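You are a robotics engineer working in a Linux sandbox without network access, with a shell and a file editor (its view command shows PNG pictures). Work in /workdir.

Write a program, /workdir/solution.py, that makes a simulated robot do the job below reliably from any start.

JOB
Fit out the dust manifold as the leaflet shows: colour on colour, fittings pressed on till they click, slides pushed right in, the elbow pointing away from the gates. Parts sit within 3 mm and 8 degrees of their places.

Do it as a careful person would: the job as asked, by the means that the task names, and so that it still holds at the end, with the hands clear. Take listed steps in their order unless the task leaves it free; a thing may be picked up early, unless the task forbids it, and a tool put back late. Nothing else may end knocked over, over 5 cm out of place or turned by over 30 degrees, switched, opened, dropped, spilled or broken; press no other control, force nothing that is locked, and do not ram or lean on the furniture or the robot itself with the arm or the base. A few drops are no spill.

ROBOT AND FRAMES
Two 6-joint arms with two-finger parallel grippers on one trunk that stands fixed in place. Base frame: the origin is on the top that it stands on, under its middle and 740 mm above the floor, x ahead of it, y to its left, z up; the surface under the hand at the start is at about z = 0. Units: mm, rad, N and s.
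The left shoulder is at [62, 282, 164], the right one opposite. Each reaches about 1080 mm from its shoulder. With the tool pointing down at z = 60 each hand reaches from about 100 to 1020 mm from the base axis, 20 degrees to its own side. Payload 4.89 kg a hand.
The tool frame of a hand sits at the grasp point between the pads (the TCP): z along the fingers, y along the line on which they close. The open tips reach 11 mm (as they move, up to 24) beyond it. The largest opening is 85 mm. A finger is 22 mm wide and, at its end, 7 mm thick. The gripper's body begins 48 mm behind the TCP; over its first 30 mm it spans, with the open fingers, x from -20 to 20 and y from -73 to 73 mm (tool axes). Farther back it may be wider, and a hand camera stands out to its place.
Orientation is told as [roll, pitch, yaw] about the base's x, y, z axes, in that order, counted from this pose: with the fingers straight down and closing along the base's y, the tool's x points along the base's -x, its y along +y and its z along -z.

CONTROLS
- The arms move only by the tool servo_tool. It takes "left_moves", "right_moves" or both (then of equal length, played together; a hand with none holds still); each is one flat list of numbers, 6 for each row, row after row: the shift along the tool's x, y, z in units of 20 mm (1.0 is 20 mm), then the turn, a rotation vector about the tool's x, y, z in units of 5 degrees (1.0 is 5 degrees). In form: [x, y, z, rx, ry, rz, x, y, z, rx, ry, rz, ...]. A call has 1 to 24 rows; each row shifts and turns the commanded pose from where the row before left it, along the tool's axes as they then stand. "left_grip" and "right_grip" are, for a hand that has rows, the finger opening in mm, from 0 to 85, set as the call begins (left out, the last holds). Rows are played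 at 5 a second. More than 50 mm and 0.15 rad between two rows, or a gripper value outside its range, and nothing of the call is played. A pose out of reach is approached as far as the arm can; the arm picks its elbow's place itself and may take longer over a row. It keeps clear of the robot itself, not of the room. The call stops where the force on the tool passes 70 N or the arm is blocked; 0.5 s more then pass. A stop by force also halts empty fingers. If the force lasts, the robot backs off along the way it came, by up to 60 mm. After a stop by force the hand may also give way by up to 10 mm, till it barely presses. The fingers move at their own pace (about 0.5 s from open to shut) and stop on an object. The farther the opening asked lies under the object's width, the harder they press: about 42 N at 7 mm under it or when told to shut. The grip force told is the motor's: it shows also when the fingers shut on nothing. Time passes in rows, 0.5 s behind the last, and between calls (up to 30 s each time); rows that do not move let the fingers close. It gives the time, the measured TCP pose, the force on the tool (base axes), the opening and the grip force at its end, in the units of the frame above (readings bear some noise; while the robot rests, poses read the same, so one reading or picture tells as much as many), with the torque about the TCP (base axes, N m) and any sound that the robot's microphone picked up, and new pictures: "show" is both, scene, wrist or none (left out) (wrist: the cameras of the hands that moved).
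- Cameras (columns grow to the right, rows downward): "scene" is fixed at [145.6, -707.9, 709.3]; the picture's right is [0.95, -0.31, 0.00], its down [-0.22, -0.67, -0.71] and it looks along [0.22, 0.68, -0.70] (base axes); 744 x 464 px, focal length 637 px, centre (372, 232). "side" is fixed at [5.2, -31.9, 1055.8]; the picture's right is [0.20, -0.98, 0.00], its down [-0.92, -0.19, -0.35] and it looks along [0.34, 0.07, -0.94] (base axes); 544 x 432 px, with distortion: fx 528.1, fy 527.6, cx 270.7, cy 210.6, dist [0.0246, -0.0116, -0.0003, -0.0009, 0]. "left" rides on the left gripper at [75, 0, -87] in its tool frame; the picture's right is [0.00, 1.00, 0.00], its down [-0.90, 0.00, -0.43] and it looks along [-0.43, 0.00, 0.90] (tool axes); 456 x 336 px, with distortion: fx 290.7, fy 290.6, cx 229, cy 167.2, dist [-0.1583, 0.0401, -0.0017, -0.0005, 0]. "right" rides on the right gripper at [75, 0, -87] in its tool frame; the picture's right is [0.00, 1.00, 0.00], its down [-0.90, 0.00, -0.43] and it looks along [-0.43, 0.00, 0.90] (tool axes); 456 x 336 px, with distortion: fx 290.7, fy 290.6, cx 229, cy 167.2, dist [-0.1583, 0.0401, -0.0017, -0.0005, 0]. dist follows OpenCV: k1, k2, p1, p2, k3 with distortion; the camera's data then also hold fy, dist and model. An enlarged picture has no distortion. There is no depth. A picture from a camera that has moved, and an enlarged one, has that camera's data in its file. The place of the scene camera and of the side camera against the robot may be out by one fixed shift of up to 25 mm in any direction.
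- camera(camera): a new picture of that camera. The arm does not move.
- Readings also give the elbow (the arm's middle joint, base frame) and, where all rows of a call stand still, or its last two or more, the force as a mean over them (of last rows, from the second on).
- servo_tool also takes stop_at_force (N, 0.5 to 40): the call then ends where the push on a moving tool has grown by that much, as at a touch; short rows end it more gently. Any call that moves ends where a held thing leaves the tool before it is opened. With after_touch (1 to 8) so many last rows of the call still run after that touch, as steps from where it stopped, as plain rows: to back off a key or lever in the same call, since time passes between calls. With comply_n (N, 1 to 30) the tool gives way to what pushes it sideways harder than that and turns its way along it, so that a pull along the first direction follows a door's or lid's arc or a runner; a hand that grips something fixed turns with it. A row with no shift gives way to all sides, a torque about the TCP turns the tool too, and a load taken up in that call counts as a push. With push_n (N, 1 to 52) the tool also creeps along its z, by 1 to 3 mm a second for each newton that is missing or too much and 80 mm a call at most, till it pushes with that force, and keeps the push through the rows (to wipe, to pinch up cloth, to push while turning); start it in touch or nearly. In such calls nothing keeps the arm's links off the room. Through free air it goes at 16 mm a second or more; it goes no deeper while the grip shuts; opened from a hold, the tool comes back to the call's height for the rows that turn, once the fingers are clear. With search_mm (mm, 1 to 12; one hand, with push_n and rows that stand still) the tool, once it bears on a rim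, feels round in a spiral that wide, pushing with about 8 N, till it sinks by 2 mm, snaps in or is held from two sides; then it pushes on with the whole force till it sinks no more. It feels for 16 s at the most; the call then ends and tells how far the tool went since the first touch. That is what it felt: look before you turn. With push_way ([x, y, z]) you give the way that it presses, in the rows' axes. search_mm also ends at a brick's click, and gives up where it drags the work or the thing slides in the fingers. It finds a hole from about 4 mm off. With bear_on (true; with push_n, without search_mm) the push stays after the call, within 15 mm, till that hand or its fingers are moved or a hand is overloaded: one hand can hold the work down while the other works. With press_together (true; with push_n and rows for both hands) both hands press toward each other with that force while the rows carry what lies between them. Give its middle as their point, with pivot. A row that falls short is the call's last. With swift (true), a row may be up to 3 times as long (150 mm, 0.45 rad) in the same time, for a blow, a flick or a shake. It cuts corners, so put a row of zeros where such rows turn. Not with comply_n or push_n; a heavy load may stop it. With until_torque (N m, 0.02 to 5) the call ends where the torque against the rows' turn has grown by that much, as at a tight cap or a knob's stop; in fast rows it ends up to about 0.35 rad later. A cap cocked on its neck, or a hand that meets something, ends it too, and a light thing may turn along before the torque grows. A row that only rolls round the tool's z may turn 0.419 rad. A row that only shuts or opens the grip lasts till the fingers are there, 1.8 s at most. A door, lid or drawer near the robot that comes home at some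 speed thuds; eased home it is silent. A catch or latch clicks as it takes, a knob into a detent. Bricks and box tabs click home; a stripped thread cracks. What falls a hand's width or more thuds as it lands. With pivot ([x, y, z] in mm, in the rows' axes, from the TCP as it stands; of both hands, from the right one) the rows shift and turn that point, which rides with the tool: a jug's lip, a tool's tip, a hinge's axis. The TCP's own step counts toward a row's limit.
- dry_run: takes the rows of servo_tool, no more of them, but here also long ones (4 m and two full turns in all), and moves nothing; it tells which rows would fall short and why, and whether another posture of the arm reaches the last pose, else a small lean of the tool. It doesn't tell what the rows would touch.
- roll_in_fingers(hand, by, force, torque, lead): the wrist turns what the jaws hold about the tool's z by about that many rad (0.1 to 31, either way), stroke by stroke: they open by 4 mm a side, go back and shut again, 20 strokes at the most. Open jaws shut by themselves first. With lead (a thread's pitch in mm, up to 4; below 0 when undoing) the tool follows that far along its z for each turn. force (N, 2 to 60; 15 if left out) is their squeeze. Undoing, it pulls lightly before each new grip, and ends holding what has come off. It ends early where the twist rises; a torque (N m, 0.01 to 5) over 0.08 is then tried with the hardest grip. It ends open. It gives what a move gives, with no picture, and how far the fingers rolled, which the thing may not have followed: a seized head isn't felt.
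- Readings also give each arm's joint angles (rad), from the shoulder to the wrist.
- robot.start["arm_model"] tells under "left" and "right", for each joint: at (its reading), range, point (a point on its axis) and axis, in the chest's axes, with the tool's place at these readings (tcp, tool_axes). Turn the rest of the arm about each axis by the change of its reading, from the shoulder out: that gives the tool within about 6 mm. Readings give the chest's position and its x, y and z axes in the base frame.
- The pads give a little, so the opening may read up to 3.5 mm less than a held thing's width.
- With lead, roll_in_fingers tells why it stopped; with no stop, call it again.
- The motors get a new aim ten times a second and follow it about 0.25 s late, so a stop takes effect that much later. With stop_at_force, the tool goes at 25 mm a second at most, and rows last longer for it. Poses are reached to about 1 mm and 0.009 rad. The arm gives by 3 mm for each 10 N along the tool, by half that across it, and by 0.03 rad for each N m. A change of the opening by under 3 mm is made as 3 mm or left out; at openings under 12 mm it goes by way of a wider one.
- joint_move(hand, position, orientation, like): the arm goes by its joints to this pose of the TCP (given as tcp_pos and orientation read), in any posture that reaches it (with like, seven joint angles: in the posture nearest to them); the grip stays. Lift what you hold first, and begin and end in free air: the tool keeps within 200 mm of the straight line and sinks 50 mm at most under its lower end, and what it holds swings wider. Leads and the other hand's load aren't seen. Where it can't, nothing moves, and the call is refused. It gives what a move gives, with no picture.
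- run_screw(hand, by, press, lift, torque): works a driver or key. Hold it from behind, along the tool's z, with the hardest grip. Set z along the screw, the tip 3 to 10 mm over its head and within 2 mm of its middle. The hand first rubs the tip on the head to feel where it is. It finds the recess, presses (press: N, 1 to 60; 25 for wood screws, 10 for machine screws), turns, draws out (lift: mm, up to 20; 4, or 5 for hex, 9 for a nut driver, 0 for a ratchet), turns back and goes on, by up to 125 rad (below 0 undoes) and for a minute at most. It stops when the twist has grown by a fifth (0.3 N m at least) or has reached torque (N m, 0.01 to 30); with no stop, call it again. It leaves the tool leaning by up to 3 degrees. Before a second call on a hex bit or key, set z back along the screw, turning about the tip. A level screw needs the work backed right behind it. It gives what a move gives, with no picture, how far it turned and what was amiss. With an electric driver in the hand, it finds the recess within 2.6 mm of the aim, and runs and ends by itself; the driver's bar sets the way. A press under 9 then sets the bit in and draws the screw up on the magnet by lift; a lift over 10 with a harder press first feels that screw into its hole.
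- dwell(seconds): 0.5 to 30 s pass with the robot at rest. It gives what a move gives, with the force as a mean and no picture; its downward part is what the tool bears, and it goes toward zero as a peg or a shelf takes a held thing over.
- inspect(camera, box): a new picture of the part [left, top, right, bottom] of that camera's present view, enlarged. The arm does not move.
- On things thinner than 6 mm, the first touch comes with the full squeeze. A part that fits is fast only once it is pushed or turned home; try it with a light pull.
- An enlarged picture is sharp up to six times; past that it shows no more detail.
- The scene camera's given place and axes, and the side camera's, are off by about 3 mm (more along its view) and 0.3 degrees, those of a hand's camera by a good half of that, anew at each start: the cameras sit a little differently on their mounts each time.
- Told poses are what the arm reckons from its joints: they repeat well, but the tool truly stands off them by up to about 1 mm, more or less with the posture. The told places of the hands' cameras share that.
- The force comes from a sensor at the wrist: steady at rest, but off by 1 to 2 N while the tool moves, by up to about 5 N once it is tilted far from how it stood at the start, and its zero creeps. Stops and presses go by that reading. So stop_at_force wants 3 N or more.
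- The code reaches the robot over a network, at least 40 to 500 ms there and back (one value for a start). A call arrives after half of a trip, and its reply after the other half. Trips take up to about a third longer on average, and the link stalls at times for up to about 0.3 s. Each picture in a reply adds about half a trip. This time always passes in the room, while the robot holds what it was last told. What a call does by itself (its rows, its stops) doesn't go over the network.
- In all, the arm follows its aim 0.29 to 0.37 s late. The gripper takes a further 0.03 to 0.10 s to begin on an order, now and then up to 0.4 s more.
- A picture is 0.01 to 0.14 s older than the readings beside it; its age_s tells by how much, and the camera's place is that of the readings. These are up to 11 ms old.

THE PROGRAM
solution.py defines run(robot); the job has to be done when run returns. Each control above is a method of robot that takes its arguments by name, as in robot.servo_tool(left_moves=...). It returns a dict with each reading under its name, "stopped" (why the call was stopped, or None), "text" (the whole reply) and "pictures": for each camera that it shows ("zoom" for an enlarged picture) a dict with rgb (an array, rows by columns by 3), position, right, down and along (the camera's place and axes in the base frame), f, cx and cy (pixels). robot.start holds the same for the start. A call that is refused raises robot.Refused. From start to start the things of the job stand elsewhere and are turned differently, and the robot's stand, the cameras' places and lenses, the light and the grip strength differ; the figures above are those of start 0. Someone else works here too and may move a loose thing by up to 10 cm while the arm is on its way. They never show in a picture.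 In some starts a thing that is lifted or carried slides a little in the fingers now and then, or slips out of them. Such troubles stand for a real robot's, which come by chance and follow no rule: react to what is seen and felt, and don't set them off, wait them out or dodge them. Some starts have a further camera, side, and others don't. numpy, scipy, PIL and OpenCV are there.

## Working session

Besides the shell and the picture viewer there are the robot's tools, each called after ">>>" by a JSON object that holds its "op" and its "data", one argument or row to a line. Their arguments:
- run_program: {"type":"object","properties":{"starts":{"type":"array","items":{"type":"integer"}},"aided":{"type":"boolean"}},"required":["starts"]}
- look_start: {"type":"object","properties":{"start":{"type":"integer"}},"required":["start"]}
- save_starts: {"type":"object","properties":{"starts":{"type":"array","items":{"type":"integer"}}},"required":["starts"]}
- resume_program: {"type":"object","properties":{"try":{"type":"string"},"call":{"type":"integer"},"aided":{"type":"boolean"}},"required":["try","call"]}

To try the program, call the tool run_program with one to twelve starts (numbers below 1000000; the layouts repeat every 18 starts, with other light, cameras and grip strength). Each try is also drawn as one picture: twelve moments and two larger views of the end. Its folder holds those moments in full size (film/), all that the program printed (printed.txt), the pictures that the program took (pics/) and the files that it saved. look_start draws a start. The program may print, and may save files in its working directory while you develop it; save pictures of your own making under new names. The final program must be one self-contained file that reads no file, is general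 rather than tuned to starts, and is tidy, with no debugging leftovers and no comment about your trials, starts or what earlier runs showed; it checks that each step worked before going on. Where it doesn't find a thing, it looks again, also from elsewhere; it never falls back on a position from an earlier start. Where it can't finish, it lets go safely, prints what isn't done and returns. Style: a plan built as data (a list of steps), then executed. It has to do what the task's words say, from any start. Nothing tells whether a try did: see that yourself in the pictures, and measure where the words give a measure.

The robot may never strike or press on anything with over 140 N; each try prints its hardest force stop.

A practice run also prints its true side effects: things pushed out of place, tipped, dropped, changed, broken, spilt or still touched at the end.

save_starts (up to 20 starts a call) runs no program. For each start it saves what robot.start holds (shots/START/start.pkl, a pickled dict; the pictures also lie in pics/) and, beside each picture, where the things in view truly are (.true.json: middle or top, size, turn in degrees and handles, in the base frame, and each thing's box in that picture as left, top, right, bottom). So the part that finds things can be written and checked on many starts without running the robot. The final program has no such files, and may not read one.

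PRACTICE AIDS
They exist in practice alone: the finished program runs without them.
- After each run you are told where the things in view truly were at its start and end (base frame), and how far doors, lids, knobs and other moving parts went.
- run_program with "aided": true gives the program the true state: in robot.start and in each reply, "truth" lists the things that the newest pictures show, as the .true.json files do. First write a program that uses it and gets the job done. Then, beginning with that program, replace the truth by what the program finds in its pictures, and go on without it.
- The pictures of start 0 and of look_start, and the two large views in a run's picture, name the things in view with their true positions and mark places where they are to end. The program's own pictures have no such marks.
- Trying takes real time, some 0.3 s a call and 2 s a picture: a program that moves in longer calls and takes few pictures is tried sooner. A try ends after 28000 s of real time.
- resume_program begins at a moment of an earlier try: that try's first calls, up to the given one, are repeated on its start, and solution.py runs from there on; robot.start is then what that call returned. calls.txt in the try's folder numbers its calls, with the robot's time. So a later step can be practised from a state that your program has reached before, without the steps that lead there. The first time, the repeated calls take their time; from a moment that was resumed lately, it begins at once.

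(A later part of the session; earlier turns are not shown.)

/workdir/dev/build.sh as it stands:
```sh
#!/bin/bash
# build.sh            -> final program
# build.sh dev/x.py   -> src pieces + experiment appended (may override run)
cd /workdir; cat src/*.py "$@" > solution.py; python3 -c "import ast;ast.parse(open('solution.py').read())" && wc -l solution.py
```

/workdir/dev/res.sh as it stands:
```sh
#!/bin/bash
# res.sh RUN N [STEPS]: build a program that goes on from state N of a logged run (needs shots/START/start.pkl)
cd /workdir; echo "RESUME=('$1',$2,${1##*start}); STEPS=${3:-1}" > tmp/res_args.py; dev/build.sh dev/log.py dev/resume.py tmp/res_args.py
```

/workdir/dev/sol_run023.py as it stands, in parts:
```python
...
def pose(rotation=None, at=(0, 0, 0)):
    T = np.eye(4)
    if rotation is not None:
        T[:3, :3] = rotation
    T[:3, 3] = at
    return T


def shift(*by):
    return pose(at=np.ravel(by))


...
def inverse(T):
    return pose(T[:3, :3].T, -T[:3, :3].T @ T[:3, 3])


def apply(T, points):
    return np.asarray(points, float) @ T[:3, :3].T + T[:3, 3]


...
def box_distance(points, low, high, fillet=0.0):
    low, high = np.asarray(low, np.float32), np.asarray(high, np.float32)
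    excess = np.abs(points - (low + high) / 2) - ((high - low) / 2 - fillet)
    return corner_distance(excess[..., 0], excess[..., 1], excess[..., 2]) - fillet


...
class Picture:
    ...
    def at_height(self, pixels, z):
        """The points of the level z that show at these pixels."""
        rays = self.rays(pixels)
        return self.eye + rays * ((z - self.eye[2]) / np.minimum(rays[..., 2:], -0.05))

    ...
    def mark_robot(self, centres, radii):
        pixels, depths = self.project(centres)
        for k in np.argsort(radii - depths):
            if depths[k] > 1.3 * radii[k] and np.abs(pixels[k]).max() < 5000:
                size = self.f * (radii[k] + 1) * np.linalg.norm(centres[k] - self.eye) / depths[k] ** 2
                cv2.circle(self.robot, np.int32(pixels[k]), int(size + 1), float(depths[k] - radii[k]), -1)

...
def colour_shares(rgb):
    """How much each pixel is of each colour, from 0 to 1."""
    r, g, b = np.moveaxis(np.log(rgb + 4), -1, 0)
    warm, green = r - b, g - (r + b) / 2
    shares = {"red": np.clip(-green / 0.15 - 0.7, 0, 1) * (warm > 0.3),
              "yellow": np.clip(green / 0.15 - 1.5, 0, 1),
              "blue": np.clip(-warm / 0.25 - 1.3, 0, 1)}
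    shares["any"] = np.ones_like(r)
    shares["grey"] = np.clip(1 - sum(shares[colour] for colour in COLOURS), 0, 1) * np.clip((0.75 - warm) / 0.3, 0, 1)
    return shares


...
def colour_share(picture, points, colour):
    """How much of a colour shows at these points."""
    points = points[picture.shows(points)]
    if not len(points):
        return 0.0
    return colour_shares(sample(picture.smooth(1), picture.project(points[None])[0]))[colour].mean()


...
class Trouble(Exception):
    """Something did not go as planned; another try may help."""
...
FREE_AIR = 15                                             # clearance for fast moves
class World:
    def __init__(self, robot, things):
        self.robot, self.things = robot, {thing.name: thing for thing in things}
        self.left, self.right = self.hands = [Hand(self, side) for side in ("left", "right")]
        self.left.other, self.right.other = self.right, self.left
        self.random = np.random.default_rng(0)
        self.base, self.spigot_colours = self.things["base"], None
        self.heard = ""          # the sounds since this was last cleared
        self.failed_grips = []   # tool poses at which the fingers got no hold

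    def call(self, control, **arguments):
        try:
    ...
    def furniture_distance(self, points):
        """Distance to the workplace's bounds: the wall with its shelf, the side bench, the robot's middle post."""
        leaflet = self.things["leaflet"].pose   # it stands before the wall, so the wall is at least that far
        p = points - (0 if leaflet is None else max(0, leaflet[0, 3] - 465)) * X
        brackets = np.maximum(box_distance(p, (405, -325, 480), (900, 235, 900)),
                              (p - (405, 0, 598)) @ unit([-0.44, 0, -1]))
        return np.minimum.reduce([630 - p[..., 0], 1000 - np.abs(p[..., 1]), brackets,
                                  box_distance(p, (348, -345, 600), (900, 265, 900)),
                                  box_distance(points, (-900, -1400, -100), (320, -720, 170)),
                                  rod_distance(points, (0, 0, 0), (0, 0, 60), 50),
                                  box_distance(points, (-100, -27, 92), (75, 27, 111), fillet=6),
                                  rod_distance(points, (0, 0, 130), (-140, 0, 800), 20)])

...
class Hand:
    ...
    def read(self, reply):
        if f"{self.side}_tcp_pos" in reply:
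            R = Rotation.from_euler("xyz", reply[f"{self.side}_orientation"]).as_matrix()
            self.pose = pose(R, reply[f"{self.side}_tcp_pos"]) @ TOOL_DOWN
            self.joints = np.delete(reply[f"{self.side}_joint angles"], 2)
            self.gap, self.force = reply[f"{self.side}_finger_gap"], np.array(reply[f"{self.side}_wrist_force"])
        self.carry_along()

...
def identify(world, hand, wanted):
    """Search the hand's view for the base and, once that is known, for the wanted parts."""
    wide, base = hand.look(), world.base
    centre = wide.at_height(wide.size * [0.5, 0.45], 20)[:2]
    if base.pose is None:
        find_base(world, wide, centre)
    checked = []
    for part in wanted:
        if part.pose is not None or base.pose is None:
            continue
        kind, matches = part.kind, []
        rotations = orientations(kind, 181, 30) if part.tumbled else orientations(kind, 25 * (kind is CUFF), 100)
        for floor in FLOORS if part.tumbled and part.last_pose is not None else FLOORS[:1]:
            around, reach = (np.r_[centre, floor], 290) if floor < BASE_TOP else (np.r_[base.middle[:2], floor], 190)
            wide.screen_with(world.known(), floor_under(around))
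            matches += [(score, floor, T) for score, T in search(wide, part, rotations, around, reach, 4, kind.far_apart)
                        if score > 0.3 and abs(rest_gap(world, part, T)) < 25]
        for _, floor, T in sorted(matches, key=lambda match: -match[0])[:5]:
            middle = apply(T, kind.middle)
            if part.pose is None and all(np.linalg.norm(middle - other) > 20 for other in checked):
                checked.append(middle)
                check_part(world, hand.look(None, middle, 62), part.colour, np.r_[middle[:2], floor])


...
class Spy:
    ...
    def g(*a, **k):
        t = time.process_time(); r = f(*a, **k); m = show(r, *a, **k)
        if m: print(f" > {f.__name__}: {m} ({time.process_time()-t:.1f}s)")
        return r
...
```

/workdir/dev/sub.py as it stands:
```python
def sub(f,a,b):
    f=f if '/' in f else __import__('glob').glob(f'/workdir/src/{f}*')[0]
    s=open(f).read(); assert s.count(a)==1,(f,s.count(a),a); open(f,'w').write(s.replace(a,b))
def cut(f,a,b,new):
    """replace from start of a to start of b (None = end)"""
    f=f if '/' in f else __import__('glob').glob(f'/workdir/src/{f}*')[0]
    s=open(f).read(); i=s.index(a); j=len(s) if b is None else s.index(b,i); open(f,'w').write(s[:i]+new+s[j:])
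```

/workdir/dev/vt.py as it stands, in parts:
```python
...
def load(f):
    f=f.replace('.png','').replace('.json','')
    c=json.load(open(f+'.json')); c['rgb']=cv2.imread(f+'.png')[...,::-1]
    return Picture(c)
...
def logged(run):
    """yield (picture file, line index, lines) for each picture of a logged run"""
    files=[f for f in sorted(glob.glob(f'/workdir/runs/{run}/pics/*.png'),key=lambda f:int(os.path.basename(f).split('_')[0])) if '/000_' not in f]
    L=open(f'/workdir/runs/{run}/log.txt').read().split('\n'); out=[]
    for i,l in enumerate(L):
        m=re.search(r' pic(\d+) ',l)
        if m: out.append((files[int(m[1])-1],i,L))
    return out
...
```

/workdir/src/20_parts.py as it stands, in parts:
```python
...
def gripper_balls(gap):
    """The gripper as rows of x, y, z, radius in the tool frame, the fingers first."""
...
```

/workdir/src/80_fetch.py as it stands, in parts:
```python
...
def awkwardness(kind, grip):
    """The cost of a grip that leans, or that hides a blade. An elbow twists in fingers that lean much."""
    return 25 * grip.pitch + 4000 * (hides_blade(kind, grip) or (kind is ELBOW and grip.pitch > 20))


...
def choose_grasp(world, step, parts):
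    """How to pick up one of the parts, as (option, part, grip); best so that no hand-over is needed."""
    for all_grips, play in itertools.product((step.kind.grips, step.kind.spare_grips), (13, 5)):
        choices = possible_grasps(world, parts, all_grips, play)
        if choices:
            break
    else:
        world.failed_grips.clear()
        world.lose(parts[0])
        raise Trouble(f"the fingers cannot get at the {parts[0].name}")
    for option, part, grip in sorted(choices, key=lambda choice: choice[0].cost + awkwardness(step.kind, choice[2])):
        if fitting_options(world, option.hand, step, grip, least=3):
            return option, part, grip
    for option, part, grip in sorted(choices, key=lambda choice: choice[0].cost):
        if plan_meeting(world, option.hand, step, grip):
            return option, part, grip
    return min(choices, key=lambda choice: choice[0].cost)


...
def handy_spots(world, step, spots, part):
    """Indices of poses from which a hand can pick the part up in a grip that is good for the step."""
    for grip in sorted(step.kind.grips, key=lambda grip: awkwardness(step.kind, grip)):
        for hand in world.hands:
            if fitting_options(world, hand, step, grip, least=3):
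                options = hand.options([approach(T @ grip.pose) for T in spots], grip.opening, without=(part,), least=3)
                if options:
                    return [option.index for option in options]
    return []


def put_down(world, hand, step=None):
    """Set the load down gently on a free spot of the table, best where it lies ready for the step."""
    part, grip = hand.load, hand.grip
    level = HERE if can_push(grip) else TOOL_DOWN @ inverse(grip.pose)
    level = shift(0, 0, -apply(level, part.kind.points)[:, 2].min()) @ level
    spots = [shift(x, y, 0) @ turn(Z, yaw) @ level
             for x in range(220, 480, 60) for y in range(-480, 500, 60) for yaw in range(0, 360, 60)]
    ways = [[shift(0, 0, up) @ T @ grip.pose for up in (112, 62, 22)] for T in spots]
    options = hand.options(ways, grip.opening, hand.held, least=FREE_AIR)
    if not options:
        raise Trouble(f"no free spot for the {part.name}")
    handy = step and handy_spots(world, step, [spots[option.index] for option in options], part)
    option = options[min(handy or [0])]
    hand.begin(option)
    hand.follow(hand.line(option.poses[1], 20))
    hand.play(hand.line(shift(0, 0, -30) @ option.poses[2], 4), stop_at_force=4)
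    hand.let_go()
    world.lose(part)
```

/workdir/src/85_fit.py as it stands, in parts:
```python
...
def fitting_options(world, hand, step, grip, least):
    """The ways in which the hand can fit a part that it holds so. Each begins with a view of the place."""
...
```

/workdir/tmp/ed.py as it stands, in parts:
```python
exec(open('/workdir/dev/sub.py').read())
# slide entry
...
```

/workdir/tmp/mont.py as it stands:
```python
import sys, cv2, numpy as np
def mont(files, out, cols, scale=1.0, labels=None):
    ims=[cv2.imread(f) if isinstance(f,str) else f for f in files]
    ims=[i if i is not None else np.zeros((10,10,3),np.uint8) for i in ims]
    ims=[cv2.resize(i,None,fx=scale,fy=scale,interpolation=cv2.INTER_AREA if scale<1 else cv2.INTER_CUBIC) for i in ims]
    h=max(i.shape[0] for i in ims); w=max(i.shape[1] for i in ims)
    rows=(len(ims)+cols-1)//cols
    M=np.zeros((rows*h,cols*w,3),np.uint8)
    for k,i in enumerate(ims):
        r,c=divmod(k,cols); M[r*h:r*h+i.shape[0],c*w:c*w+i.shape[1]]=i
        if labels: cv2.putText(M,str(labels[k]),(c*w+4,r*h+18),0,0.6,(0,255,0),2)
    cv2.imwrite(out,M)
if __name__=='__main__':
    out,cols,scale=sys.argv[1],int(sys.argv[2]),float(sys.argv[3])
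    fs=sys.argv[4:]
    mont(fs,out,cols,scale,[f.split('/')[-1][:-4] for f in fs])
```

```bash
cd /workdir && export OMP_NUM_THREADS=1 OPENBLAS_NUM_THREADS=1; python3 - <<'E'
exec(open('/workdir/dev/sub.py').read())
sub('60','''                                  box_distance(points, (-100, -27, 92), (75, 27, 111), fillet=6),
''','''                                  box_distance(points, (-100, -27, 92), (75, 27, 111), fillet=6) + 4,
''')
sub('60','''        self.failed_grips = []   # tool poses at which the fingers got no hold
''','''        self.failed_grips = []   # tool poses at which the fingers got no hold
        self.overviews = []      # pictures of the table
''')
sub('75','''    centre = wide.at_height(''','''    world.overviews.append(wide)
    centre = wide.at_height(''')
sub('80','''    for option, part, grip in sorted(choices, key=lambda choice: choice[0].cost + awkwardness(step.kind, choice[2])):
        if fitting_options(world, option.hand, step, grip, least=3):
            return option, part, grip
''','''    ranked = sorted((option.cost + awkwardness(step.kind, grip) - 1000 * room, k, room)
                    for k, (option, _, grip) in enumerate(choices) for room in (3, 1))
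    for _, k, room in ranked:
        option, part, grip = choices[k]
        if fitting_options(world, option.hand, step, grip, least=room):
            return option, part, grip
''')
sub('80','''            if fitting_options(world, hand, step, grip, least=3):
                options = hand.options([approach''','''            if fitting_options(world, hand, step, grip, least=2):
                options = hand.options([approach''')
sub('80','''def put_down(''','''def board_share(world, T):
    """How much of the table around a pose is covered by the grey boards, on which a part may not lie flat."""
    points = T[:3, 3] * (1, 1, 0) + [(x, y, 0) for x in (-50, 0, 50) for y in (-50, 0, 50)]
    return max(colour_share(picture, points, "grey") for picture in world.overviews)


def put_down(''')
sub('80','''hand.held, least=FREE_AIR)
    if not options:
        raise Trouble(f"no free spot''','''hand.held, [5000 * board_share(world, T) for T in spots], least=FREE_AIR)
    if not options:
        raise Trouble(f"no free spot''')
E
cat > dev/k8.py <<'E'
import sys; sys.path.insert(0,'dev')
from vt import *
class W: pass
for run in sys.argv[1:]:
    w=W(); fs=[f for f,i,L in logged(run) if 'zoom' not in f and not any('STEP' in l for l in L[:i])]
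    w.overviews=[]
    for f in fs[1:]:
        p=load(f); g=gripper_balls(85); hand=p.camera@inverse(pose(np.array([[0,1,0],[-.9,0,-.43],[-.43,0,.9]]).T,(75,0,-87))); p.mark_robot(apply(hand,g[:,:3]),g[:,3]); w.overviews.append(p)
    t=time.time(); print(run,len(fs))
    for x in range(460,200,-60): print(' '.join(f"{board_share(w,shift(x,y,0))*10:2.0f}" for y in range(480,-500,-60)))
    print(time.time()-t)
E
python3 dev/k8.py 023_start61 023_start47 023_start28 023_start52
```

```text
023_start61 8
 1 10  3  9  7  7  8 10 10 10  6  8  5  4  5  1  0
 5  5  5 10  5  5  6 10  6 10  6  6  8 10 10  0  0
 6 10  7 10  7  6  7 10  9 10  8  9 10 10 10  1  0
 3  9 10 10 10  8  8 10 10 10  8  9 10 10 10  1  0
 4  8  9 10  9  9 10 10 10 10 10 10 10 10 10  2  0
0.045867919921875
023_start47 7
 0  4 10 10  8  6  7  8  9  9  9  7  8 10 10  1  0
 0 10  9 10 10  9  9  8 10  9  8 10 10 10 10  1  0
 0 10 10 10 10  8 10 10  9 10  9 10 10 10 10  0  0
 0  4  6 10  6  7  9  9  9  9  9  9  9 10 10  0  6
 3  6  4  3  5  6  8  8  8  9  8  8  8 10  2  0  0
0.03553891181945801
023_start28 8
 2  2  2 10  2  7  9 10 10  9  6  6  7 10 10 10 10
 2 10  5  8  8  8  8  9  9  6  4  5  7 10 10  9  7
 2  5 10  8  9  8  9  9  9  7  6  8  9 10 10  7  1
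 3  5 10 10 10 10 10 10 10  8  8  9 10 10 10 10  1
 5  4 10 10 10 10 10 10 10 10 10 10 10 10 10  4  1
0.04796242713928223
023_start52 8
 0  2 10 10 10  7  6  9  8  7  5  6  7 10 10 10 10
 0  2 10  8  9  7 10  8 10 10  9  8  9 10 10 10  0
 0  2 10  8  8  8  8  9 10 10 10 10 10 10 10 10  0
 0  2 10 10 10  8  8  9 10  7 10 10  9 10 10  3  0
 4  4 10  4  6  6  8  9 10  9 10 10  7  7 10  2  0
0.0501551628112793
```

```bash
cd /workdir && export OMP_NUM_THREADS=1 OPENBLAS_NUM_THREADS=1; python3 - <<'E'
exec(open('/workdir/dev/sub.py').read())
sub('40','''    shares["any"] = np.ones_like(r)
''','''    shares["any"], shares["board"] = np.ones_like(r), np.clip((0.25 - warm) / 0.15, 0, 1)
''')
sub('80','points, "grey") for','points, "board") for')
E
python3 dev/k8.py 023_start61 023_start47 023_start28 023_start52 023_start38
```

```text
023_start61 8
 0  1  2  2  3  3  5  4  4  5  2  1  3  1  2  0  0
 1  2  4 10  0  0  0  0  4 10  1  5  8 10 10  0  0
 3 10  8 10  3  0  0  1  1  1  2  7 10 10 10  0  0
 3 10 10 10  6  1  0  1  2  1  2  7 10 10 10  0  0
 2  6  9 10  6  2  0  0  2  2  3  8 10 10 10  0  0
0.04688763618469238
023_start47 7
 1  4 10 10  5  1  0  1  3  2  2  3  7  9 10  0  0
 1 10  9 10  6  1  1  0  0  1  5  5 10  9 10  0  0
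 0 10  9 10  6  0  0  1  0  1  4  6 10  8 10  0  0
 0  2  6 10  5  2  1  1  0  0  3  5  8 10 10  0  0
 3  3  4 10  6  3  0  0  0  0  2  3  5 10  1  0  0
0.03963279724121094
023_start28 8
 0  0  0  7  0  1  2  3  4  4  3  3  2  8 10 10 10
 0  0  5  8  8  2  0  2  1  1  0  2  6  9  8  7  0
 0  5 10  9  9  3  0  3  2  2  0  4  8 10 10  7  0
 0  5 10 10 10  7  0  2  1  1  0  4  7 10 10 10  0
 2 10 10 10 10  7  3  3  2  2  0  4  7 10 10  3  0
0.048180341720581055
023_start52 8
 0  0 10  8  7  0  1  1  2  1  0  2  5 10  9  7  0
 0  0 10  8  8  2  1  1  2  0  0  4  6 10 10 10  0
 0  2 10  9 10  3  0  1  0  1  1  4  6 10 10 10  0
 0  1 10 10 10  3  0  1  1  1  2  2  5 10 10  2  0
 3  3 10 10  8  2  0  0  0  2  5  2  3  4 10  1  0
0.048349857330322266
023_start38 8
 0  0  0  0  1  1  1  1  2  3  3  2  1  2  2 10  0
 0  0 10 10  7  2  0  0  0  0  0  2  5  8 10 10  0
 0  0 10  9  8  1  0  3  5  3  1  5  7 10  9  5  0
 1  2 10  9  9  3  1  2  3  2  2  4  7 10 10 10  0
 4  6  9  9  9  3  1  2  5  5  2  4  7 10 10  3  0
0.04602313041687012
```

```bash
cd /workdir && dev/build.sh dev/log.py && cp solution.py dev/sol_run027.py
```

```text
2032 solution.py
```

>>> {"op": "run_program", "data": {
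  "starts": [79,46,65,36,37,39,40,41,42,44,45,50]
}}

```text
start 79: the program ran to its end; ended at 772 s after 422 calls; force stops 0; side effects: none; picture: runs/027_start79/film.png
truly, at the start (base frame, mm): manifold base middle [243.0, 8.0, 37.0], turned -146.0 degrees; gate slide middle [187.0, -215.0, 29.0], turned -90.0 degrees; gate slide middle [298.0, -203.0, 29.0], turned -132.0 degrees; gate slide middle [396.0, -205.0, 23.0], turned 97.0 degrees; red blast gate middle [278.0, 280.0, 29.0], turned -86.0 degrees; red hose cuff middle [415.0, 374.0, 30.0], turned -80.0 degrees; yellow blast gate middle [366.0, 286.0, 29.0], turned -86.0 degrees; yellow hose cuff middle [42.0, 290.0, 25.0], turned 29.0 degrees; blue blast gate middle [188.0, 233.0, 29.0], turned -91.0 degrees; blue hose cuff middle [328.0, 381.0, 34.0], turned 138.0 degrees; outlet elbow middle [390.0, -296.0, 29.0], turned -102.0 degrees; blanking cap middle [193.0, -275.0, 18.0], turned -79.0 degrees; blanking cap middle [275.0, -305.0, 18.0], turned -90.0 degrees; leaflet middle [549.0, 76.0, 133.0], turned -90.0 degrees; slide board middle [275.0, -260.0, 9.0], turned -90.0 degrees; gate board middle [276.0, 325.0, 5.0], turned -86.0 degrees
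truly, at the end (base frame, mm): manifold base middle [243.0, 8.0, 37.0], turned -146.0 degrees; gate slide middle [292.0, 97.0, 90.0], turned -146.0 degrees; gate slide middle [142.0, -5.0, 90.0], turned -146.0 degrees; gate slide middle [217.0, 46.0, 90.0], turned -145.0 degrees; red blast gate middle [297.0, 88.0, 82.0], turned -146.0 degrees; red hose cuff middle [297.0, 88.0, 114.0], turned 177.0 degrees; yellow blast gate middle [223.0, 37.0, 82.0], turned -145.0 degrees; yellow hose cuff middle [223.0, 37.0, 114.0], turned 6.0 degrees; blue blast gate middle [148.0, -13.0, 82.0], turned -146.0 degrees; blue hose cuff middle [148.0, -13.0, 114.0], turned 157.0 degrees; outlet elbow middle [276.0, -40.0, 96.0], turned -145.0 degrees; blanking cap middle [196.0, -83.0, 71.0], turned -48.0 degrees; blanking cap middle [344.0, 19.0, 71.0], turned -59.0 degrees; gate board middle [275.0, 325.0, 5.0], turned -86.0 degrees
left cap: the fingers met something beside the cap 2
left cap: the cap 2 is not where it was
yellow gate: the yellow gate slipped out of the fingers
blue gate: the blue gate slipped out of the fingers

start 46: the program ran to its end; ended at 606 s after 378 calls; force stops 0; side effects: none; picture: runs/027_start46/film.png
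truly, at the start (base frame, mm): manifold base middle [268.0, 53.0, 37.0], turned 175.0 degrees; gate slide middle [187.0, -265.0, 29.0], turned -90.0 degrees; gate slide middle [275.0, -265.0, 29.0], turned -90.0 degrees; gate slide middle [363.0, -265.0, 29.0], turned -90.0 degrees; red blast gate middle [275.0, 225.0, 29.0], turned -90.0 degrees; red hose cuff middle [412.0, 316.0, 31.0], turned 99.0 degrees; yellow blast gate middle [377.0, 242.0, 29.0], turned 17.0 degrees; yellow hose cuff middle [183.0, 329.0, 34.0], turned -156.0 degrees; blue blast gate middle [154.0, 225.0, 29.0], turned -165.0 degrees; blue hose cuff middle [272.0, 341.0, 34.0], turned -4.0 degrees; outlet elbow middle [416.0, -381.0, 23.0], turned -15.0 degrees; blanking cap middle [187.0, -355.0, 18.0], turned -90.0 degrees; blanking cap middle [266.0, -336.0, 18.0], turned 134.0 degrees; leaflet middle [555.0, -47.0, 133.0], turned -89.0 degrees; slide board middle [275.0, -310.0, 9.0], turned -90.0 degrees; gate board middle [275.0, 270.0, 5.0], turned -90.0 degrees
truly, at the end (base frame, mm): manifold base middle [267.0, 54.0, 37.0], turned 175.0 degrees; gate slide middle [361.0, 93.0, 90.0], turned 176.0 degrees; gate slide middle [271.0, 100.0, 90.0], turned 175.0 degrees; gate slide middle [181.0, 107.0, 90.0], turned 176.0 degrees; red blast gate middle [360.0, 82.0, 82.0], turned 176.0 degrees; red hose cuff middle [360.0, 82.0, 114.0], turned 41.0 degrees; yellow blast gate middle [270.0, 90.0, 82.0], turned 175.0 degrees; yellow hose cuff middle [270.0, 90.0, 114.0], turned 155.0 degrees; blue blast gate middle [181.0, 97.0, 82.0], turned 175.0 degrees; blue hose cuff middle [181.0, 97.0, 114.0], turned -53.0 degrees; outlet elbow middle [263.0, -4.0, 96.0], turned 175.0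 degrees; blanking cap middle [174.0, 13.0, 71.0], turned -36.0 degrees; blanking cap middle [353.0, -1.0, 71.0], turned -171.0 degrees; slide board middle [275.0, -310.0, 9.0], turned -90.0 degrees

start 65: the program ran to its end; ended at 738 s after 456 calls; force stops 0; side effects: none; picture: runs/027_start65/film.png
truly, at the start (base frame, mm): manifold base middle [402.0, 14.0, 37.0], turned -74.0 degrees; gate slide middle [287.0, -215.0, 29.0], turned -90.0 degrees; gate slide middle [375.0, -215.0, 29.0], turned -90.0 degrees; gate slide middle [463.0, -215.0, 29.0], turned -90.0 degrees; red blast gate middle [341.0, 296.0, 29.0], turned -179.0 degrees; red hose cuff middle [504.0, 414.0, 29.0], turned -150.0 degrees; yellow blast gate middle [516.0, 303.0, 25.0], turned -93.0 degrees; yellow hose cuff middle [234.0, 341.0, 30.0], turned 41.0 degrees; blue blast gate middle [254.0, 238.0, 27.0], turned -175.0 degrees; blue hose cuff middle [429.0, 377.0, 34.0], turned -147.0 degrees; outlet elbow middle [459.0, -367.0, 24.0], turned 11.0 degrees; blanking cap middle [287.0, -305.0, 18.0], turned -90.0 degrees; blanking cap middle [375.0, -305.0, 18.0], turned -90.0 degrees; slide board middle [375.0, -260.0, 9.0], turned -90.0 degrees; leaflet middle [648.0, 17.0, 133.0], turned -92.0 degrees; gate board middle [375.0, 320.0, 5.0], turned -90.0 degrees
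truly, at the end (base frame, mm): manifold base middle [402.0, 14.0, 37.0], turned -74.0 degrees; gate slide middle [357.0, 2.0, 90.0], turned -74.0 degrees; gate slide middle [382.0, -84.0, 90.0], turned -74.0 degrees; gate slide middle [333.0, 89.0, 90.0], turned -74.0 degrees; red blast gate middle [343.0, 91.0, 82.0], turned -74.0 degrees; red hose cuff middle [343.0, 92.0, 114.0], turned -179.0 degrees; yellow blast gate middle [367.0, 5.0, 82.0], turned -74.0 degrees; yellow hose cuff middle [367.0, 5.0, 114.0], turned 95.0 degrees; blue blast gate middle [392.0, -82.0, 82.0], turned -74.0 degrees; blue hose cuff middle [392.0, -82.0, 114.0], turned 169.0 degrees; outlet elbow middle [458.0, 30.0, 96.0], turned -75.0 degrees; blanking cap middle [473.0, -59.0, 71.0], turned -54.0 degrees; blanking cap middle [424.0, 114.0, 71.0], turned -67.0 degrees; gate board middle [375.0, 320.0, 5.0], turned -90.0 degrees
right cap: could not settle on a grip for the cap 2
right cap: could not settle on a grip for the cap 2
elbow: the elbow slipped out of the fingers
elbow: the elbow is not in its place
red gate: cannot make out the red gate in the fingers
yellow gate's slide: the slide 1 is not where it was

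start 36: the program ran to its end; ended at 789 s after 380 calls; force stops 0; side effects: none; picture: runs/027_start36/film.png
truly, at the start (base frame, mm): manifold base middle [292.0, 65.0, 37.0], turned 172.0 degrees; gate slide middle [233.0, -235.0, 29.0], turned 174.0 degrees; gate slide middle [315.0, -221.0, 29.0], turned -92.0 degrees; gate slide middle [403.0, -224.0, 29.0], turned -92.0 degrees; red blast gate middle [338.0, 324.0, 29.0], turned 11.0 degrees; red hose cuff middle [465.0, 360.0, 30.0], turned -4.0 degrees; yellow blast gate middle [424.0, 214.0, 25.0], turned -93.0 degrees; yellow hose cuff middle [181.0, 378.0, 30.0], turned -60.0 degrees; blue blast gate middle [218.0, 214.0, 25.0], turned -3.0 degrees; blue hose cuff middle [378.0, 406.0, 34.0], turned -36.0 degrees; outlet elbow middle [430.0, -343.0, 29.0], turned -9.0 degrees; blanking cap middle [224.0, -307.0, 18.0], turned -92.0 degrees; blanking cap middle [312.0, -163.0, 15.0], turned -94.0 degrees; leaflet middle [584.0, 50.0, 133.0], turned -86.0 degrees; slide board middle [314.0, -266.0, 9.0], turned -92.0 degrees; gate board middle [325.0, 320.0, 5.0], turned -90.0 degrees
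truly, at the end (base frame, mm): manifold base middle [292.0, 65.0, 37.0], turned 172.0 degrees; gate slide middle [387.0, 99.0, 90.0], turned 172.0 degrees; gate slide middle [298.0, 111.0, 90.0], turned 172.0 degrees; gate slide middle [209.0, 123.0, 90.0], turned 173.0 degrees; red blast gate middle [386.0, 89.0, 82.0], turned 172.0 degrees; red hose cuff middle [386.0, 89.0, 114.0], turned -58.0 degrees; yellow blast gate middle [297.0, 101.0, 82.0], turned 172.0 degrees; yellow hose cuff middle [297.0, 101.0, 114.0], turned -130.0 degrees; blue blast gate middle [208.0, 113.0, 82.0], turned 173.0 degrees; blue hose cuff middle [208.0, 113.0, 114.0], turned -79.0 degrees; outlet elbow middle [284.0, 7.0, 96.0], turned 172.0 degrees; blanking cap middle [196.0, 29.0, 71.0], turned -152.0 degrees; blanking cap middle [375.0, 6.0, 71.0], turned -91.0 degrees; gate board middle [325.0, 320.0, 5.0], turned -90.0 degrees
red gate: the red gate is not where it was

start 37: the program ran to its end; ended at 641 s after 409 calls; force stops 0; side effects: none; picture: runs/027_start37/film.png
truly, at the start (base frame, mm): manifold base middle [261.0, -15.0, 37.0], turned -86.0 degrees; gate slide middle [186.0, -238.0, 29.0], turned -97.0 degrees; gate slide middle [274.0, -249.0, 29.0], turned -97.0 degrees; gate slide middle [361.0, -260.0, 29.0], turned -97.0 degrees; red blast gate middle [285.0, 225.0, 29.0], turned -94.0 degrees; red hose cuff middle [371.0, 342.0, 34.0], turned 79.0 degrees; yellow blast gate middle [393.0, 215.0, 29.0], turned 102.0 degrees; yellow hose cuff middle [107.0, 285.0, 25.0], turned 20.0 degrees; blue blast gate middle [163.0, 212.0, 29.0], turned 41.0 degrees; blue hose cuff middle [278.0, 359.0, 34.0], turned -13.0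 degrees; outlet elbow middle [358.0, -406.0, 27.0], turned -62.0 degrees; blanking cap middle [200.0, -306.0, 18.0], turned -108.0 degrees; blanking cap middle [263.0, -338.0, 18.0], turned -97.0 degrees; leaflet middle [542.0, -13.0, 133.0], turned -90.0 degrees; slide board middle [269.0, -294.0, 9.0], turned -97.0 degrees; gate board middle [288.0, 270.0, 5.0], turned -94.0 degrees
truly, at the end (base frame, mm): manifold base middle [260.0, -15.0, 37.0], turned -86.0 degrees; gate slide middle [208.0, 71.0, 90.0], turned -86.0 degrees; gate slide middle [214.0, -18.0, 90.0], turned -87.0 degrees; gate slide middle [221.0, -109.0, 90.0], turned -86.0 degrees; red blast gate middle [218.0, 72.0, 82.0], turned -86.0 degrees; red hose cuff middle [218.0, 72.0, 114.0], turned -3.0 degrees; yellow blast gate middle [225.0, -18.0, 82.0], turned -86.0 degrees; yellow hose cuff middle [225.0, -18.0, 114.0], turned -22.0 degrees; blue blast gate middle [231.0, -107.0, 82.0], turned -86.0 degrees; blue hose cuff middle [231.0, -107.0, 114.0], turned -121.0 degrees; outlet elbow middle [318.0, -11.0, 96.0], turned -87.0 degrees; blanking cap middle [315.0, -102.0, 71.0], turned -177.0 degrees; blanking cap middle [302.0, 78.0, 71.0], turned -36.0 degrees
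left cap: the cap 2 is not where it was
blue gate's slide: the slide 3 has moved in the fingers
blue gate's slide: the part has to be gripped anew

start 39: the program ran to its end; ended at 687 s after 444 calls; force stops 0; side effects: none; picture: runs/027_start39/film.png
truly, at the start (base frame, mm): manifold base middle [337.0, -68.0, 37.0], turned -92.0 degrees; gate slide middle [243.0, -301.0, 29.0], turned -88.0 degrees; gate slide middle [331.0, -297.0, 29.0], turned -88.0 degrees; gate slide middle [419.0, -294.0, 29.0], turned -88.0 degrees; red blast gate middle [315.0, 239.0, 29.0], turned -65.0 degrees; red hose cuff middle [419.0, 322.0, 31.0], turned 81.0 degrees; yellow blast gate middle [448.0, 167.0, 29.0], turned 158.0 degrees; yellow hose cuff middle [187.0, 280.0, 31.0], turned 7.0 degrees; blue blast gate middle [213.0, 154.0, 29.0], turned -93.0 degrees; blue hose cuff middle [410.0, 251.0, 34.0], turned 5.0 degrees; outlet elbow middle [413.0, -358.0, 29.0], turned -63.0 degrees; blanking cap middle [267.0, -374.0, 18.0], turned 53.0 degrees; blanking cap middle [335.0, -387.0, 18.0], turned -88.0 degrees; leaflet middle [596.0, -67.0, 133.0], turned -90.0 degrees; gate board middle [325.0, 220.0, 5.0], turned -90.0 degrees; slide board middle [334.0, -342.0, 9.0], turned -88.0 degrees
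truly, at the end (base frame, mm): manifold base middle [337.0, -68.0, 37.0], turned -92.0 degrees; gate slide middle [294.0, 23.0, 90.0], turned -92.0 degrees; gate slide middle [291.0, -67.0, 90.0], turned -92.0 degrees; gate slide middle [288.0, -157.0, 90.0], turned -92.0 degrees; red blast gate middle [304.0, 23.0, 82.0], turned -92.0 degrees; red hose cuff middle [304.0, 23.0, 114.0], turned 3.0 degrees; yellow blast gate middle [301.0, -67.0, 82.0], turned -93.0 degrees; yellow hose cuff middle [301.0, -67.0, 114.0], turned 57.0 degrees; blue blast gate middle [298.0, -157.0, 82.0], turned -92.0 degrees; blue hose cuff middle [298.0, -157.0, 114.0], turned -38.0 degrees; outlet elbow middle [395.0, -70.0, 96.0], turned -92.0 degrees; blanking cap middle [382.0, -160.0, 71.0], turned 94.0 degrees; blanking cap middle [388.0, 20.0, 71.0], turned -60.0 degrees; slide board middle [334.0, -342.0, 9.0], turned -88.0 degrees
left cap: the fingers met something beside the cap 1
left cap: the cap 1 is not where it was
blue gate: the blue gate slipped out of the fingers
yellow cuff: the yellow cuff is not where it was

start 40: the program ran to its end; ended at 764 s after 412 calls; force stops 0; side effects: none; picture: runs/027_start40/film.png
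truly, at the start (base frame, mm): manifold base middle [342.0, -64.0, 37.0], turned -12.0 degrees; gate slide middle [295.0, -257.0, 29.0], turned -96.0 degrees; gate slide middle [383.0, -267.0, 29.0], turned -96.0 degrees; gate slide middle [470.0, -277.0, 29.0], turned -96.0 degrees; red blast gate middle [379.0, 161.0, 25.0], turned 11.0 degrees; red hose cuff middle [490.0, 378.0, 29.0], turned 52.0 degrees; yellow blast gate middle [463.0, 225.0, 29.0], turned -90.0 degrees; yellow hose cuff middle [201.0, 336.0, 25.0], turned -89.0 degrees; blue blast gate middle [283.0, 216.0, 29.0], turned 31.0 degrees; blue hose cuff middle [375.0, 315.0, 34.0], turned -90.0 degrees; outlet elbow middle [475.0, -388.0, 30.0], turned -161.0 degrees; blanking cap middle [286.0, -347.0, 18.0], turned -96.0 degrees; blanking cap middle [384.0, -349.0, 18.0], turned -47.0 degrees; slide board middle [378.0, -312.0, 9.0], turned -96.0 degrees; leaflet middle [640.0, -59.0, 133.0], turned -90.0 degrees; gate board middle [375.0, 270.0, 5.0], turned -90.0 degrees
truly, at the end (base frame, mm): manifold base middle [342.0, -64.0, 37.0], turned -12.0 degrees; gate slide middle [332.0, -109.0, 90.0], turned -11.0 degrees; gate slide middle [421.0, -128.0, 90.0], turned -12.0 degrees; gate slide middle [244.0, -91.0, 90.0], turned -12.0 degrees; red blast gate middle [247.0, -81.0, 82.0], turned -12.0 degrees; red hose cuff middle [247.0, -81.0, 114.0], turned 17.0 degrees; yellow blast gate middle [335.0, -99.0, 82.0], turned -11.0 degrees; yellow hose cuff middle [335.0, -99.0, 114.0], turned 35.0 degrees; blue blast gate middle [423.0, -118.0, 82.0], turned -12.0 degrees; blue hose cuff middle [423.0, -118.0, 114.0], turned -103.0 degrees; outlet elbow middle [354.0, -7.0, 96.0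], turned -13.0 degrees; blanking cap middle [440.0, -36.0, 71.0], turned -46.0 degrees; blanking cap middle [264.0, 1.0, 71.0], turned -9.0 degrees; slide board middle [381.0, -313.0, 9.0], turned -97.0 degrees
red gate: the red gate slipped out of the fingers
blue gate's slide: the slide 2 slipped out of the fingers
red cuff: the red cuff is not where it was

start 41: the program ran to its end; ended at 556 s after 366 calls; force stops 0; side effects: none; picture: runs/027_start41/film.png
truly, at the start (base frame, mm): manifold base middle [347.0, -5.0, 37.0], turned -165.0 degrees; gate slide middle [287.0, -265.0, 29.0], turned -90.0 degrees; gate slide middle [384.0, -193.0, 12.0], turned -93.0 degrees; gate slide middle [479.0, -264.0, 29.0], turned -42.0 degrees; red blast gate middle [375.0, 225.0, 29.0], turned -90.0 degrees; red hose cuff middle [304.0, 327.0, 34.0], turned -15.0 degrees; yellow blast gate middle [490.0, 179.0, 27.0], turned 141.0 degrees; yellow hose cuff middle [170.0, 330.0, 25.0], turned 73.0 degrees; blue blast gate middle [276.0, 184.0, 29.0], turned 50.0 degrees; blue hose cuff middle [473.0, 297.0, 34.0], turned -125.0 degrees; outlet elbow middle [518.0, -334.0, 25.0], turned 111.0 degrees; blanking cap middle [305.0, -208.0, 15.0], turned -180.0 degrees; blanking cap middle [320.0, -343.0, 18.0], turned -157.0 degrees; leaflet middle [657.0, 7.0, 133.0], turned -90.0 degrees; slide board middle [375.0, -310.0, 9.0], turned -90.0 degrees; gate board middle [375.0, 270.0, 5.0], turned -90.0 degrees
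truly, at the end (base frame, mm): manifold base middle [347.0, -6.0, 37.0], turned -165.0 degrees; gate slide middle [248.0, 16.0, 90.0], turned -166.0 degrees; gate slide middle [422.0, 61.0, 90.0], turned -165.0 degrees; gate slide middle [336.0, 39.0, 90.0], turned -165.0 degrees; red blast gate middle [425.0, 52.0, 82.0], turned -165.0 degrees; red hose cuff middle [425.0, 52.0, 114.0], turned -61.0 degrees; yellow blast gate middle [338.0, 29.0, 82.0], turned -165.0 degrees; yellow hose cuff middle [338.0, 29.0, 114.0], turned 24.0 degrees; blue blast gate middle [251.0, 7.0, 82.0], turned -166.0 degrees; blue hose cuff middle [251.0, 7.0, 114.0], turned -155.0 degrees; outlet elbow middle [361.0, -62.0, 96.0], turned -166.0 degrees; blanking cap middle [446.0, -30.0, 71.0], turned 166.0 degrees; blanking cap middle [272.0, -75.0, 71.0], turned -104.0 degrees; slide board middle [375.0, -310.0, 9.0], turned -90.0 degrees

start 42: the program ran to its end; ended at 658 s after 386 calls; force stops 0; side effects: none; picture: runs/027_start42/film.png
truly, at the start (base frame, mm): manifold base middle [238.0, -29.0, 37.0], turned 122.0 degrees; gate slide middle [174.0, -270.0, 29.0], turned 148.0 degrees; gate slide middle [275.0, -265.0, 29.0], turned -90.0 degrees; gate slide middle [402.0, -258.0, 21.0], turned -11.0 degrees; red blast gate middle [275.0, 225.0, 29.0], turned -90.0 degrees; red hose cuff middle [415.0, 341.0, 30.0], turned -54.0 degrees; yellow blast gate middle [363.0, 225.0, 29.0], turned -90.0 degrees; yellow hose cuff middle [51.0, 265.0, 25.0], turned -16.0 degrees; blue blast gate middle [187.0, 225.0, 29.0], turned -90.0 degrees; blue hose cuff middle [275.0, 315.0, 34.0], turned -90.0 degrees; outlet elbow middle [360.0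, -408.0, 27.0], turned -54.0 degrees; blanking cap middle [187.0, -355.0, 18.0], turned -90.0 degrees; blanking cap middle [275.0, -355.0, 18.0], turned -90.0 degrees; leaflet middle [543.0, 24.0, 133.0], turned -94.0 degrees; gate board middle [275.0, 270.0, 5.0], turned -90.0 degrees; slide board middle [275.0, -310.0, 9.0], turned -90.0 degrees
truly, at the end (base frame, mm): manifold base middle [237.0, -28.0, 37.0], turned 122.0 degrees; gate slide middle [324.0, -80.0, 90.0], turned 122.0 degrees; gate slide middle [229.0, 72.0, 90.0], turned 122.0 degrees; gate slide middle [276.0, -3.0, 90.0], turned 122.0 degrees; red blast gate middle [315.0, -86.0, 82.0], turned 122.0 degrees; red hose cuff middle [315.0, -86.0, 114.0], turned -178.0 degrees; yellow blast gate middle [268.0, -9.0, 82.0], turned 122.0 degrees; yellow hose cuff middle [268.0, -9.0, 114.0], turned -72.0 degrees; blue blast gate middle [220.0, 67.0, 82.0], turned 122.0 degrees; blue hose cuff middle [220.0, 67.0, 114.0], turned -146.0 degrees; outlet elbow middle [188.0, -59.0, 96.0], turned 122.0 degrees; blanking cap middle [149.0, 23.0, 71.0], turned -60.0 degrees; blanking cap middle [244.0, -130.0, 71.0], turned -46.0 degrees; slide board middle [275.0, -310.0, 9.0], turned -90.0 degrees

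start 44: the program ran to its end; ended at 720 s after 391 calls; force stops 0; side effects: none; picture: runs/027_start44/film.png
truly, at the start (base frame, mm): manifold base middle [258.0, -39.0, 37.0], turned -86.0 degrees; gate slide middle [187.0, -265.0, 29.0], turned -90.0 degrees; gate slide middle [275.0, -265.0, 29.0], turned -90.0 degrees; gate slide middle [404.0, -250.0, 20.0], turned 166.0 degrees; red blast gate middle [275.0, 225.0, 29.0], turned -90.0 degrees; red hose cuff middle [398.0, 367.0, 30.0], turned 21.0 degrees; yellow blast gate middle [372.0, 194.0, 29.0], turned -104.0 degrees; yellow hose cuff middle [40.0, 292.0, 25.0], turned 159.0 degrees; blue blast gate middle [149.0, 181.0, 26.0], turned -123.0 degrees; blue hose cuff middle [226.0, 358.0, 34.0], turned -50.0 degrees; outlet elbow middle [442.0, -469.0, 20.0], turned -56.0 degrees; blanking cap middle [187.0, -355.0, 18.0], turned -90.0 degrees; blanking cap middle [275.0, -355.0, 18.0], turned -90.0 degrees; leaflet middle [544.0, 1.0, 133.0], turned -88.0 degrees; slide board middle [275.0, -310.0, 9.0], turned -90.0 degrees; gate board middle [275.0, 270.0, 5.0], turned -90.0 degrees
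truly, at the end (base frame, mm): manifold base middle [258.0, -39.0, 37.0], turned -86.0 degrees; gate slide middle [206.0, 48.0, 90.0], turned -86.0 degrees; gate slide middle [212.0, -42.0, 90.0], turned -86.0 degrees; gate slide middle [219.0, -131.0, 90.0], turned -86.0 degrees; red blast gate middle [216.0, 49.0, 82.0], turned -86.0 degrees; red hose cuff middle [216.0, 49.0, 114.0], turned -61.0 degrees; yellow blast gate middle [222.0, -41.0, 82.0], turned -86.0 degrees; yellow hose cuff middle [222.0, -41.0, 114.0], turned 107.0 degrees; blue blast gate middle [229.0, -131.0, 82.0], turned -86.0 degrees; blue hose cuff middle [229.0, -131.0, 114.0], turned 150.0 degrees; outlet elbow middle [316.0, -34.0, 96.0], turned -85.0 degrees; blanking cap middle [313.0, -125.0, 71.0], turned -51.0 degrees; blanking cap middle [300.0, 55.0, 71.0], turned -13.0 degrees; slide board middle [275.0, -310.0, 9.0], turned -90.0 degrees
blue gate: the blue gate slipped out of the fingers
blue gate: the blue gate is not where it was

start 45: the program ran to its end; ended at 806 s after 426 calls; force stops 0; side effects: none; picture: runs/027_start45/film.png
truly, at the start (base frame, mm): manifold base middle [261.0, -48.0, 37.0], turned 164.0 degrees; gate slide middle [178.0, -298.0, 29.0], turned 76.0 degrees; gate slide middle [295.0, -230.0, 12.0], turned 40.0 degrees; gate slide middle [362.0, -315.0, 29.0], turned -94.0 degrees; red blast gate middle [275.0, 175.0, 29.0], turned -90.0 degrees; red hose cuff middle [415.0, 280.0, 30.0], turned -98.0 degrees; yellow blast gate middle [401.0, 140.0, 27.0], turned -160.0 degrees; yellow hose cuff middle [129.0, 288.0, 29.0], turned 52.0 degrees; blue blast gate middle [187.0, 175.0, 29.0], turned -90.0 degrees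; blue hose cuff middle [275.0, 265.0, 34.0], turned -90.0 degrees; outlet elbow middle [359.0, -389.0, 29.0], turned 45.0 degrees; blanking cap middle [180.0, -392.0, 18.0], turned -94.0 degrees; blanking cap middle [268.0, -398.0, 18.0], turned -94.0 degrees; leaflet middle [545.0, -70.0, 133.0], turned -90.0 degrees; gate board middle [275.0, 220.0, 5.0], turned -90.0 degrees
truly, at the end (base frame, mm): manifold base middle [261.0, -48.0, 37.0], turned 164.0 degrees; gate slide middle [274.0, -3.0, 90.0], turned 164.0 degrees; gate slide middle [360.0, -28.0, 90.0], turned 164.0 degrees; gate slide middle [187.0, 21.0, 90.0], turned 164.0 degrees; red blast gate middle [357.0, -38.0, 82.0], turned 164.0 degrees; red hose cuff middle [357.0, -38.0, 114.0], turned -175.0 degrees; yellow blast gate middle [271.0, -13.0, 82.0], turned 164.0 degrees; yellow hose cuff middle [271.0, -13.0, 114.0], turned -5.0 degrees; blue blast gate middle [184.0, 11.0, 82.0], turned 164.0 degrees; blue hose cuff middle [184.0, 11.0, 114.0], turned -97.0 degrees; outlet elbow middle [245.0, -104.0, 96.0], turned 165.0 degrees; blanking cap middle [161.0, -70.0, 71.0], turned -100.0 degrees; blanking cap middle [335.0, -118.0, 71.0], turned -126.0 degrees; slide board middle [271.0, -353.0, 9.0], turned -94.0 degrees
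yellow gate: the yellow gate slipped out of the fingers
red cuff: the red cuff is not where it was
blue cuff: the blue cuff slipped out of the fingers

start 50: the program ran to its end; ended at 622 s after 397 calls; force stops 1, the hardest at 70 N; side effects: none; picture: runs/027_start50/film.png
truly, at the start (base frame, mm): manifold base middle [299.0, -97.0, 37.0], turned -11.0 degrees; gate slide middle [258.0, -350.0, 29.0], turned -97.0 degrees; gate slide middle [344.0, -358.0, 29.0], turned 55.0 degrees; gate slide middle [433.0, -370.0, 29.0], turned -97.0 degrees; red blast gate middle [325.0, 125.0, 29.0], turned -90.0 degrees; red hose cuff middle [408.0, 253.0, 34.0], turned 39.0 degrees; yellow blast gate middle [461.0, 138.0, 27.0], turned -109.0 degrees; yellow hose cuff middle [97.0, 146.0, 25.0], turned 24.0 degrees; blue blast gate middle [204.0, 74.0, 26.0], turned 123.0 degrees; blue hose cuff middle [271.0, 251.0, 34.0], turned -36.0 degrees; outlet elbow middle [461.0, -479.0, 28.0], turned -19.0 degrees; blanking cap middle [248.0, -440.0, 18.0], turned -97.0 degrees; blanking cap middle [336.0, -450.0, 18.0], turned -97.0 degrees; leaflet middle [606.0, -104.0, 133.0], turned -89.0 degrees; gate board middle [325.0, 170.0, 5.0], turned -90.0 degrees
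truly, at the end (base frame, mm): manifold base middle [299.0, -97.0, 37.0], turned -11.0 degrees; gate slide middle [202.0, -125.0, 90.0], turned -11.0 degrees; gate slide middle [379.0, -160.0, 90.0], turned -11.0 degrees; gate slide middle [291.0, -142.0, 90.0], turned -11.0 degrees; red blast gate middle [204.0, -114.0, 82.0], turned -11.0 degrees; red hose cuff middle [204.0, -114.0, 114.0], turned 8.0 degrees; yellow blast gate middle [292.0, -132.0, 82.0], turned -12.0 degrees; yellow hose cuff middle [292.0, -132.0, 114.0], turned -41.0 degrees; blue blast gate middle [381.0, -150.0, 82.0], turned -11.0 degrees; blue hose cuff middle [381.0, -150.0, 114.0], turned -78.0 degrees; outlet elbow middle [311.0, -40.0, 96.0], turned -12.0 degrees; blanking cap middle [397.0, -68.0, 71.0], turned -36.0 degrees; blanking cap middle [221.0, -32.0, 71.0], turned 12.0 degrees; slide board middle [341.0, -405.0, 9.0], turned -97.0 degrees
survey: the right hand did not arrive: stopped in row 2 (right hand): the force on the too
red gate: the fingers did not close on the red gate
red gate: the red gate is not where it was
```

```bash
cd /workdir; head -20 runs/027_start50/log.txt | cut -c1-420; cat runs/027_start50/printed.txt | head -5; ls runs/027_start50/film runs/027_start50/pics | head -24 | tr '\n' ' '
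```

```text
   #1 t1.1 {left_moves: 2} -> [399.4, 18.7, 277.6] [-0.002, -0.004, -0.002] F[0.0, 0.0, -0.2] gap 85.2 
   #2 t2.3 {right_moves: 2} -> [629.3, -467.7, 310.1] [-0.001, -0.002, 0.0] F[-0.3, 0.2, -0.1] gap 85.2 [stops so far: 1, the hardest at 70 N, stopped in row 2 (right hand): the force on the tool passed its limit at 70 N (the readings are from after the stop); the commanded pose is now the measured one]
survey: the right hand did not arrive: stopped in row 2 (right hand): the force on the tool passed its limit at 70 N (the readings are from after the stop); the commanded pose is now the measured one
   #3 t4.4 {seconds: 1.5} -> [629.2, -467.7, 310.4] [-0.001, 0.0, 0.0] F[-0.7, -0.2, 0.1] gap 85.2 [stops so far: 1, the hardest at 70 N]
   #4 t5.4 {right_moves: 1} -> [629.6, -467.7, 287.9] [0.0, -0.003, 0.0] F[-1.1, 0.3, 0.6] gap 85.2 [stops so far: 1, the hardest at 70 N]
   #5 t7.3 {right_moves: 6} -> [398.9, -467.3, 287.5] [0.0, -0.003, 0.0] F[-0.2, 0.8, 0.1] gap 85.2 [stops so far: 1, the hardest at 70 N]
   #6 t9.8 {right_moves: 8} -> [382.2, -647.1, 260.4] [0.002, 0.005, -0.956] F[-0.7, 0.8, 0.6] gap 85.2 [stops so far: 1, the hardest at 70 N]
   #7 t11.6 {left_moves: 5} -> [350.8, -21.5, 319.2] [-0.005, -0.524, 0.007] F[-0.4, 0.2, -0.2] gap 85.2 [stops so far: 1, the hardest at 70 N]
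   #8 pic1 camera {'camera': 'left'} 
   #9 t14.0 {left_moves: 4} -> [257.4, 0.1, 294.5] [0.005, -0.003, -0.004] F[-0.1, -0.1, 0.1] gap 85.2 [stops so far: 1, the hardest at 70 N]
   #10 pic2 camera {'camera': 'left'} 
   #11 t17.4 {left_moves: 4} -> [330.1, -86.1, 272.1] [0.005, 0.269, 0.356] F[-0.3, 0.6, -0.6] gap 85.2 [stops so far: 1, the hardest at 70 N]
   #12 pic3 camera {'camera': 'left'} 
 > refit: base 0.68 [299.4 -97.3   0.8] yaw -11.5 tilt 0.0 moved [ 0.3 -0.   0.8] 0.1deg (0.9s)
 > calibrate: left 0.8 (1.0s)
   #13 t24.4 {left_moves: 24} -> [383.0, 646.5, 259.5] [-0.003, -0.005, 0.958] F[-0.1, 0.2, -0.4] gap 85.2 [stops so far: 1, the hardest at 70 N]
   #14 t28.3 {right_moves: 15} -> [333.0, -107.8, 273.2] [0.0, 0.265, -0.356] F[0.8, 0.3, 0.1] gap 85.2 [stops so far: 1, the hardest at 70 N]
   #15 pic4 camera {'camera': 'right'} 
 > refit: base 0.71 [302.2 -99.5  -3.8] yaw -11.4 tilt 0.0 moved [ 3.1 -2.2 -3.8] 0.0deg (0.1s)
 > calibrate: right -3.9 (0.7s)
survey: the right hand did not arrive: stopped in row 2 (right hand): the force on the too
red gate: the fingers did not close on the red gate
red gate: the red gate is not where it was

runs/027_start50/film: 00_0s.png 01_24s.png 02_52s.png 03_91s.png 04_117s.png 05_150s.png 06_189s.png 07_241s.png 08_304s.png 09_425s.png 10_526s.png 11_622s.png  runs/027_start50/pics: 000_left.json 000_left.png 000_right.json 000_right.png 000_scene.json 000_scene.png 000_side.json 000_side.png 010_left.json 
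```

>>> {"op": "save_starts", "data": {
  "starts": [50]
}}

```text
shots/50: start.pkl, pics/000_scene.true.json, pics/000_right.true.json, pics/000_left.true.json, pics/000_side.true.json
```

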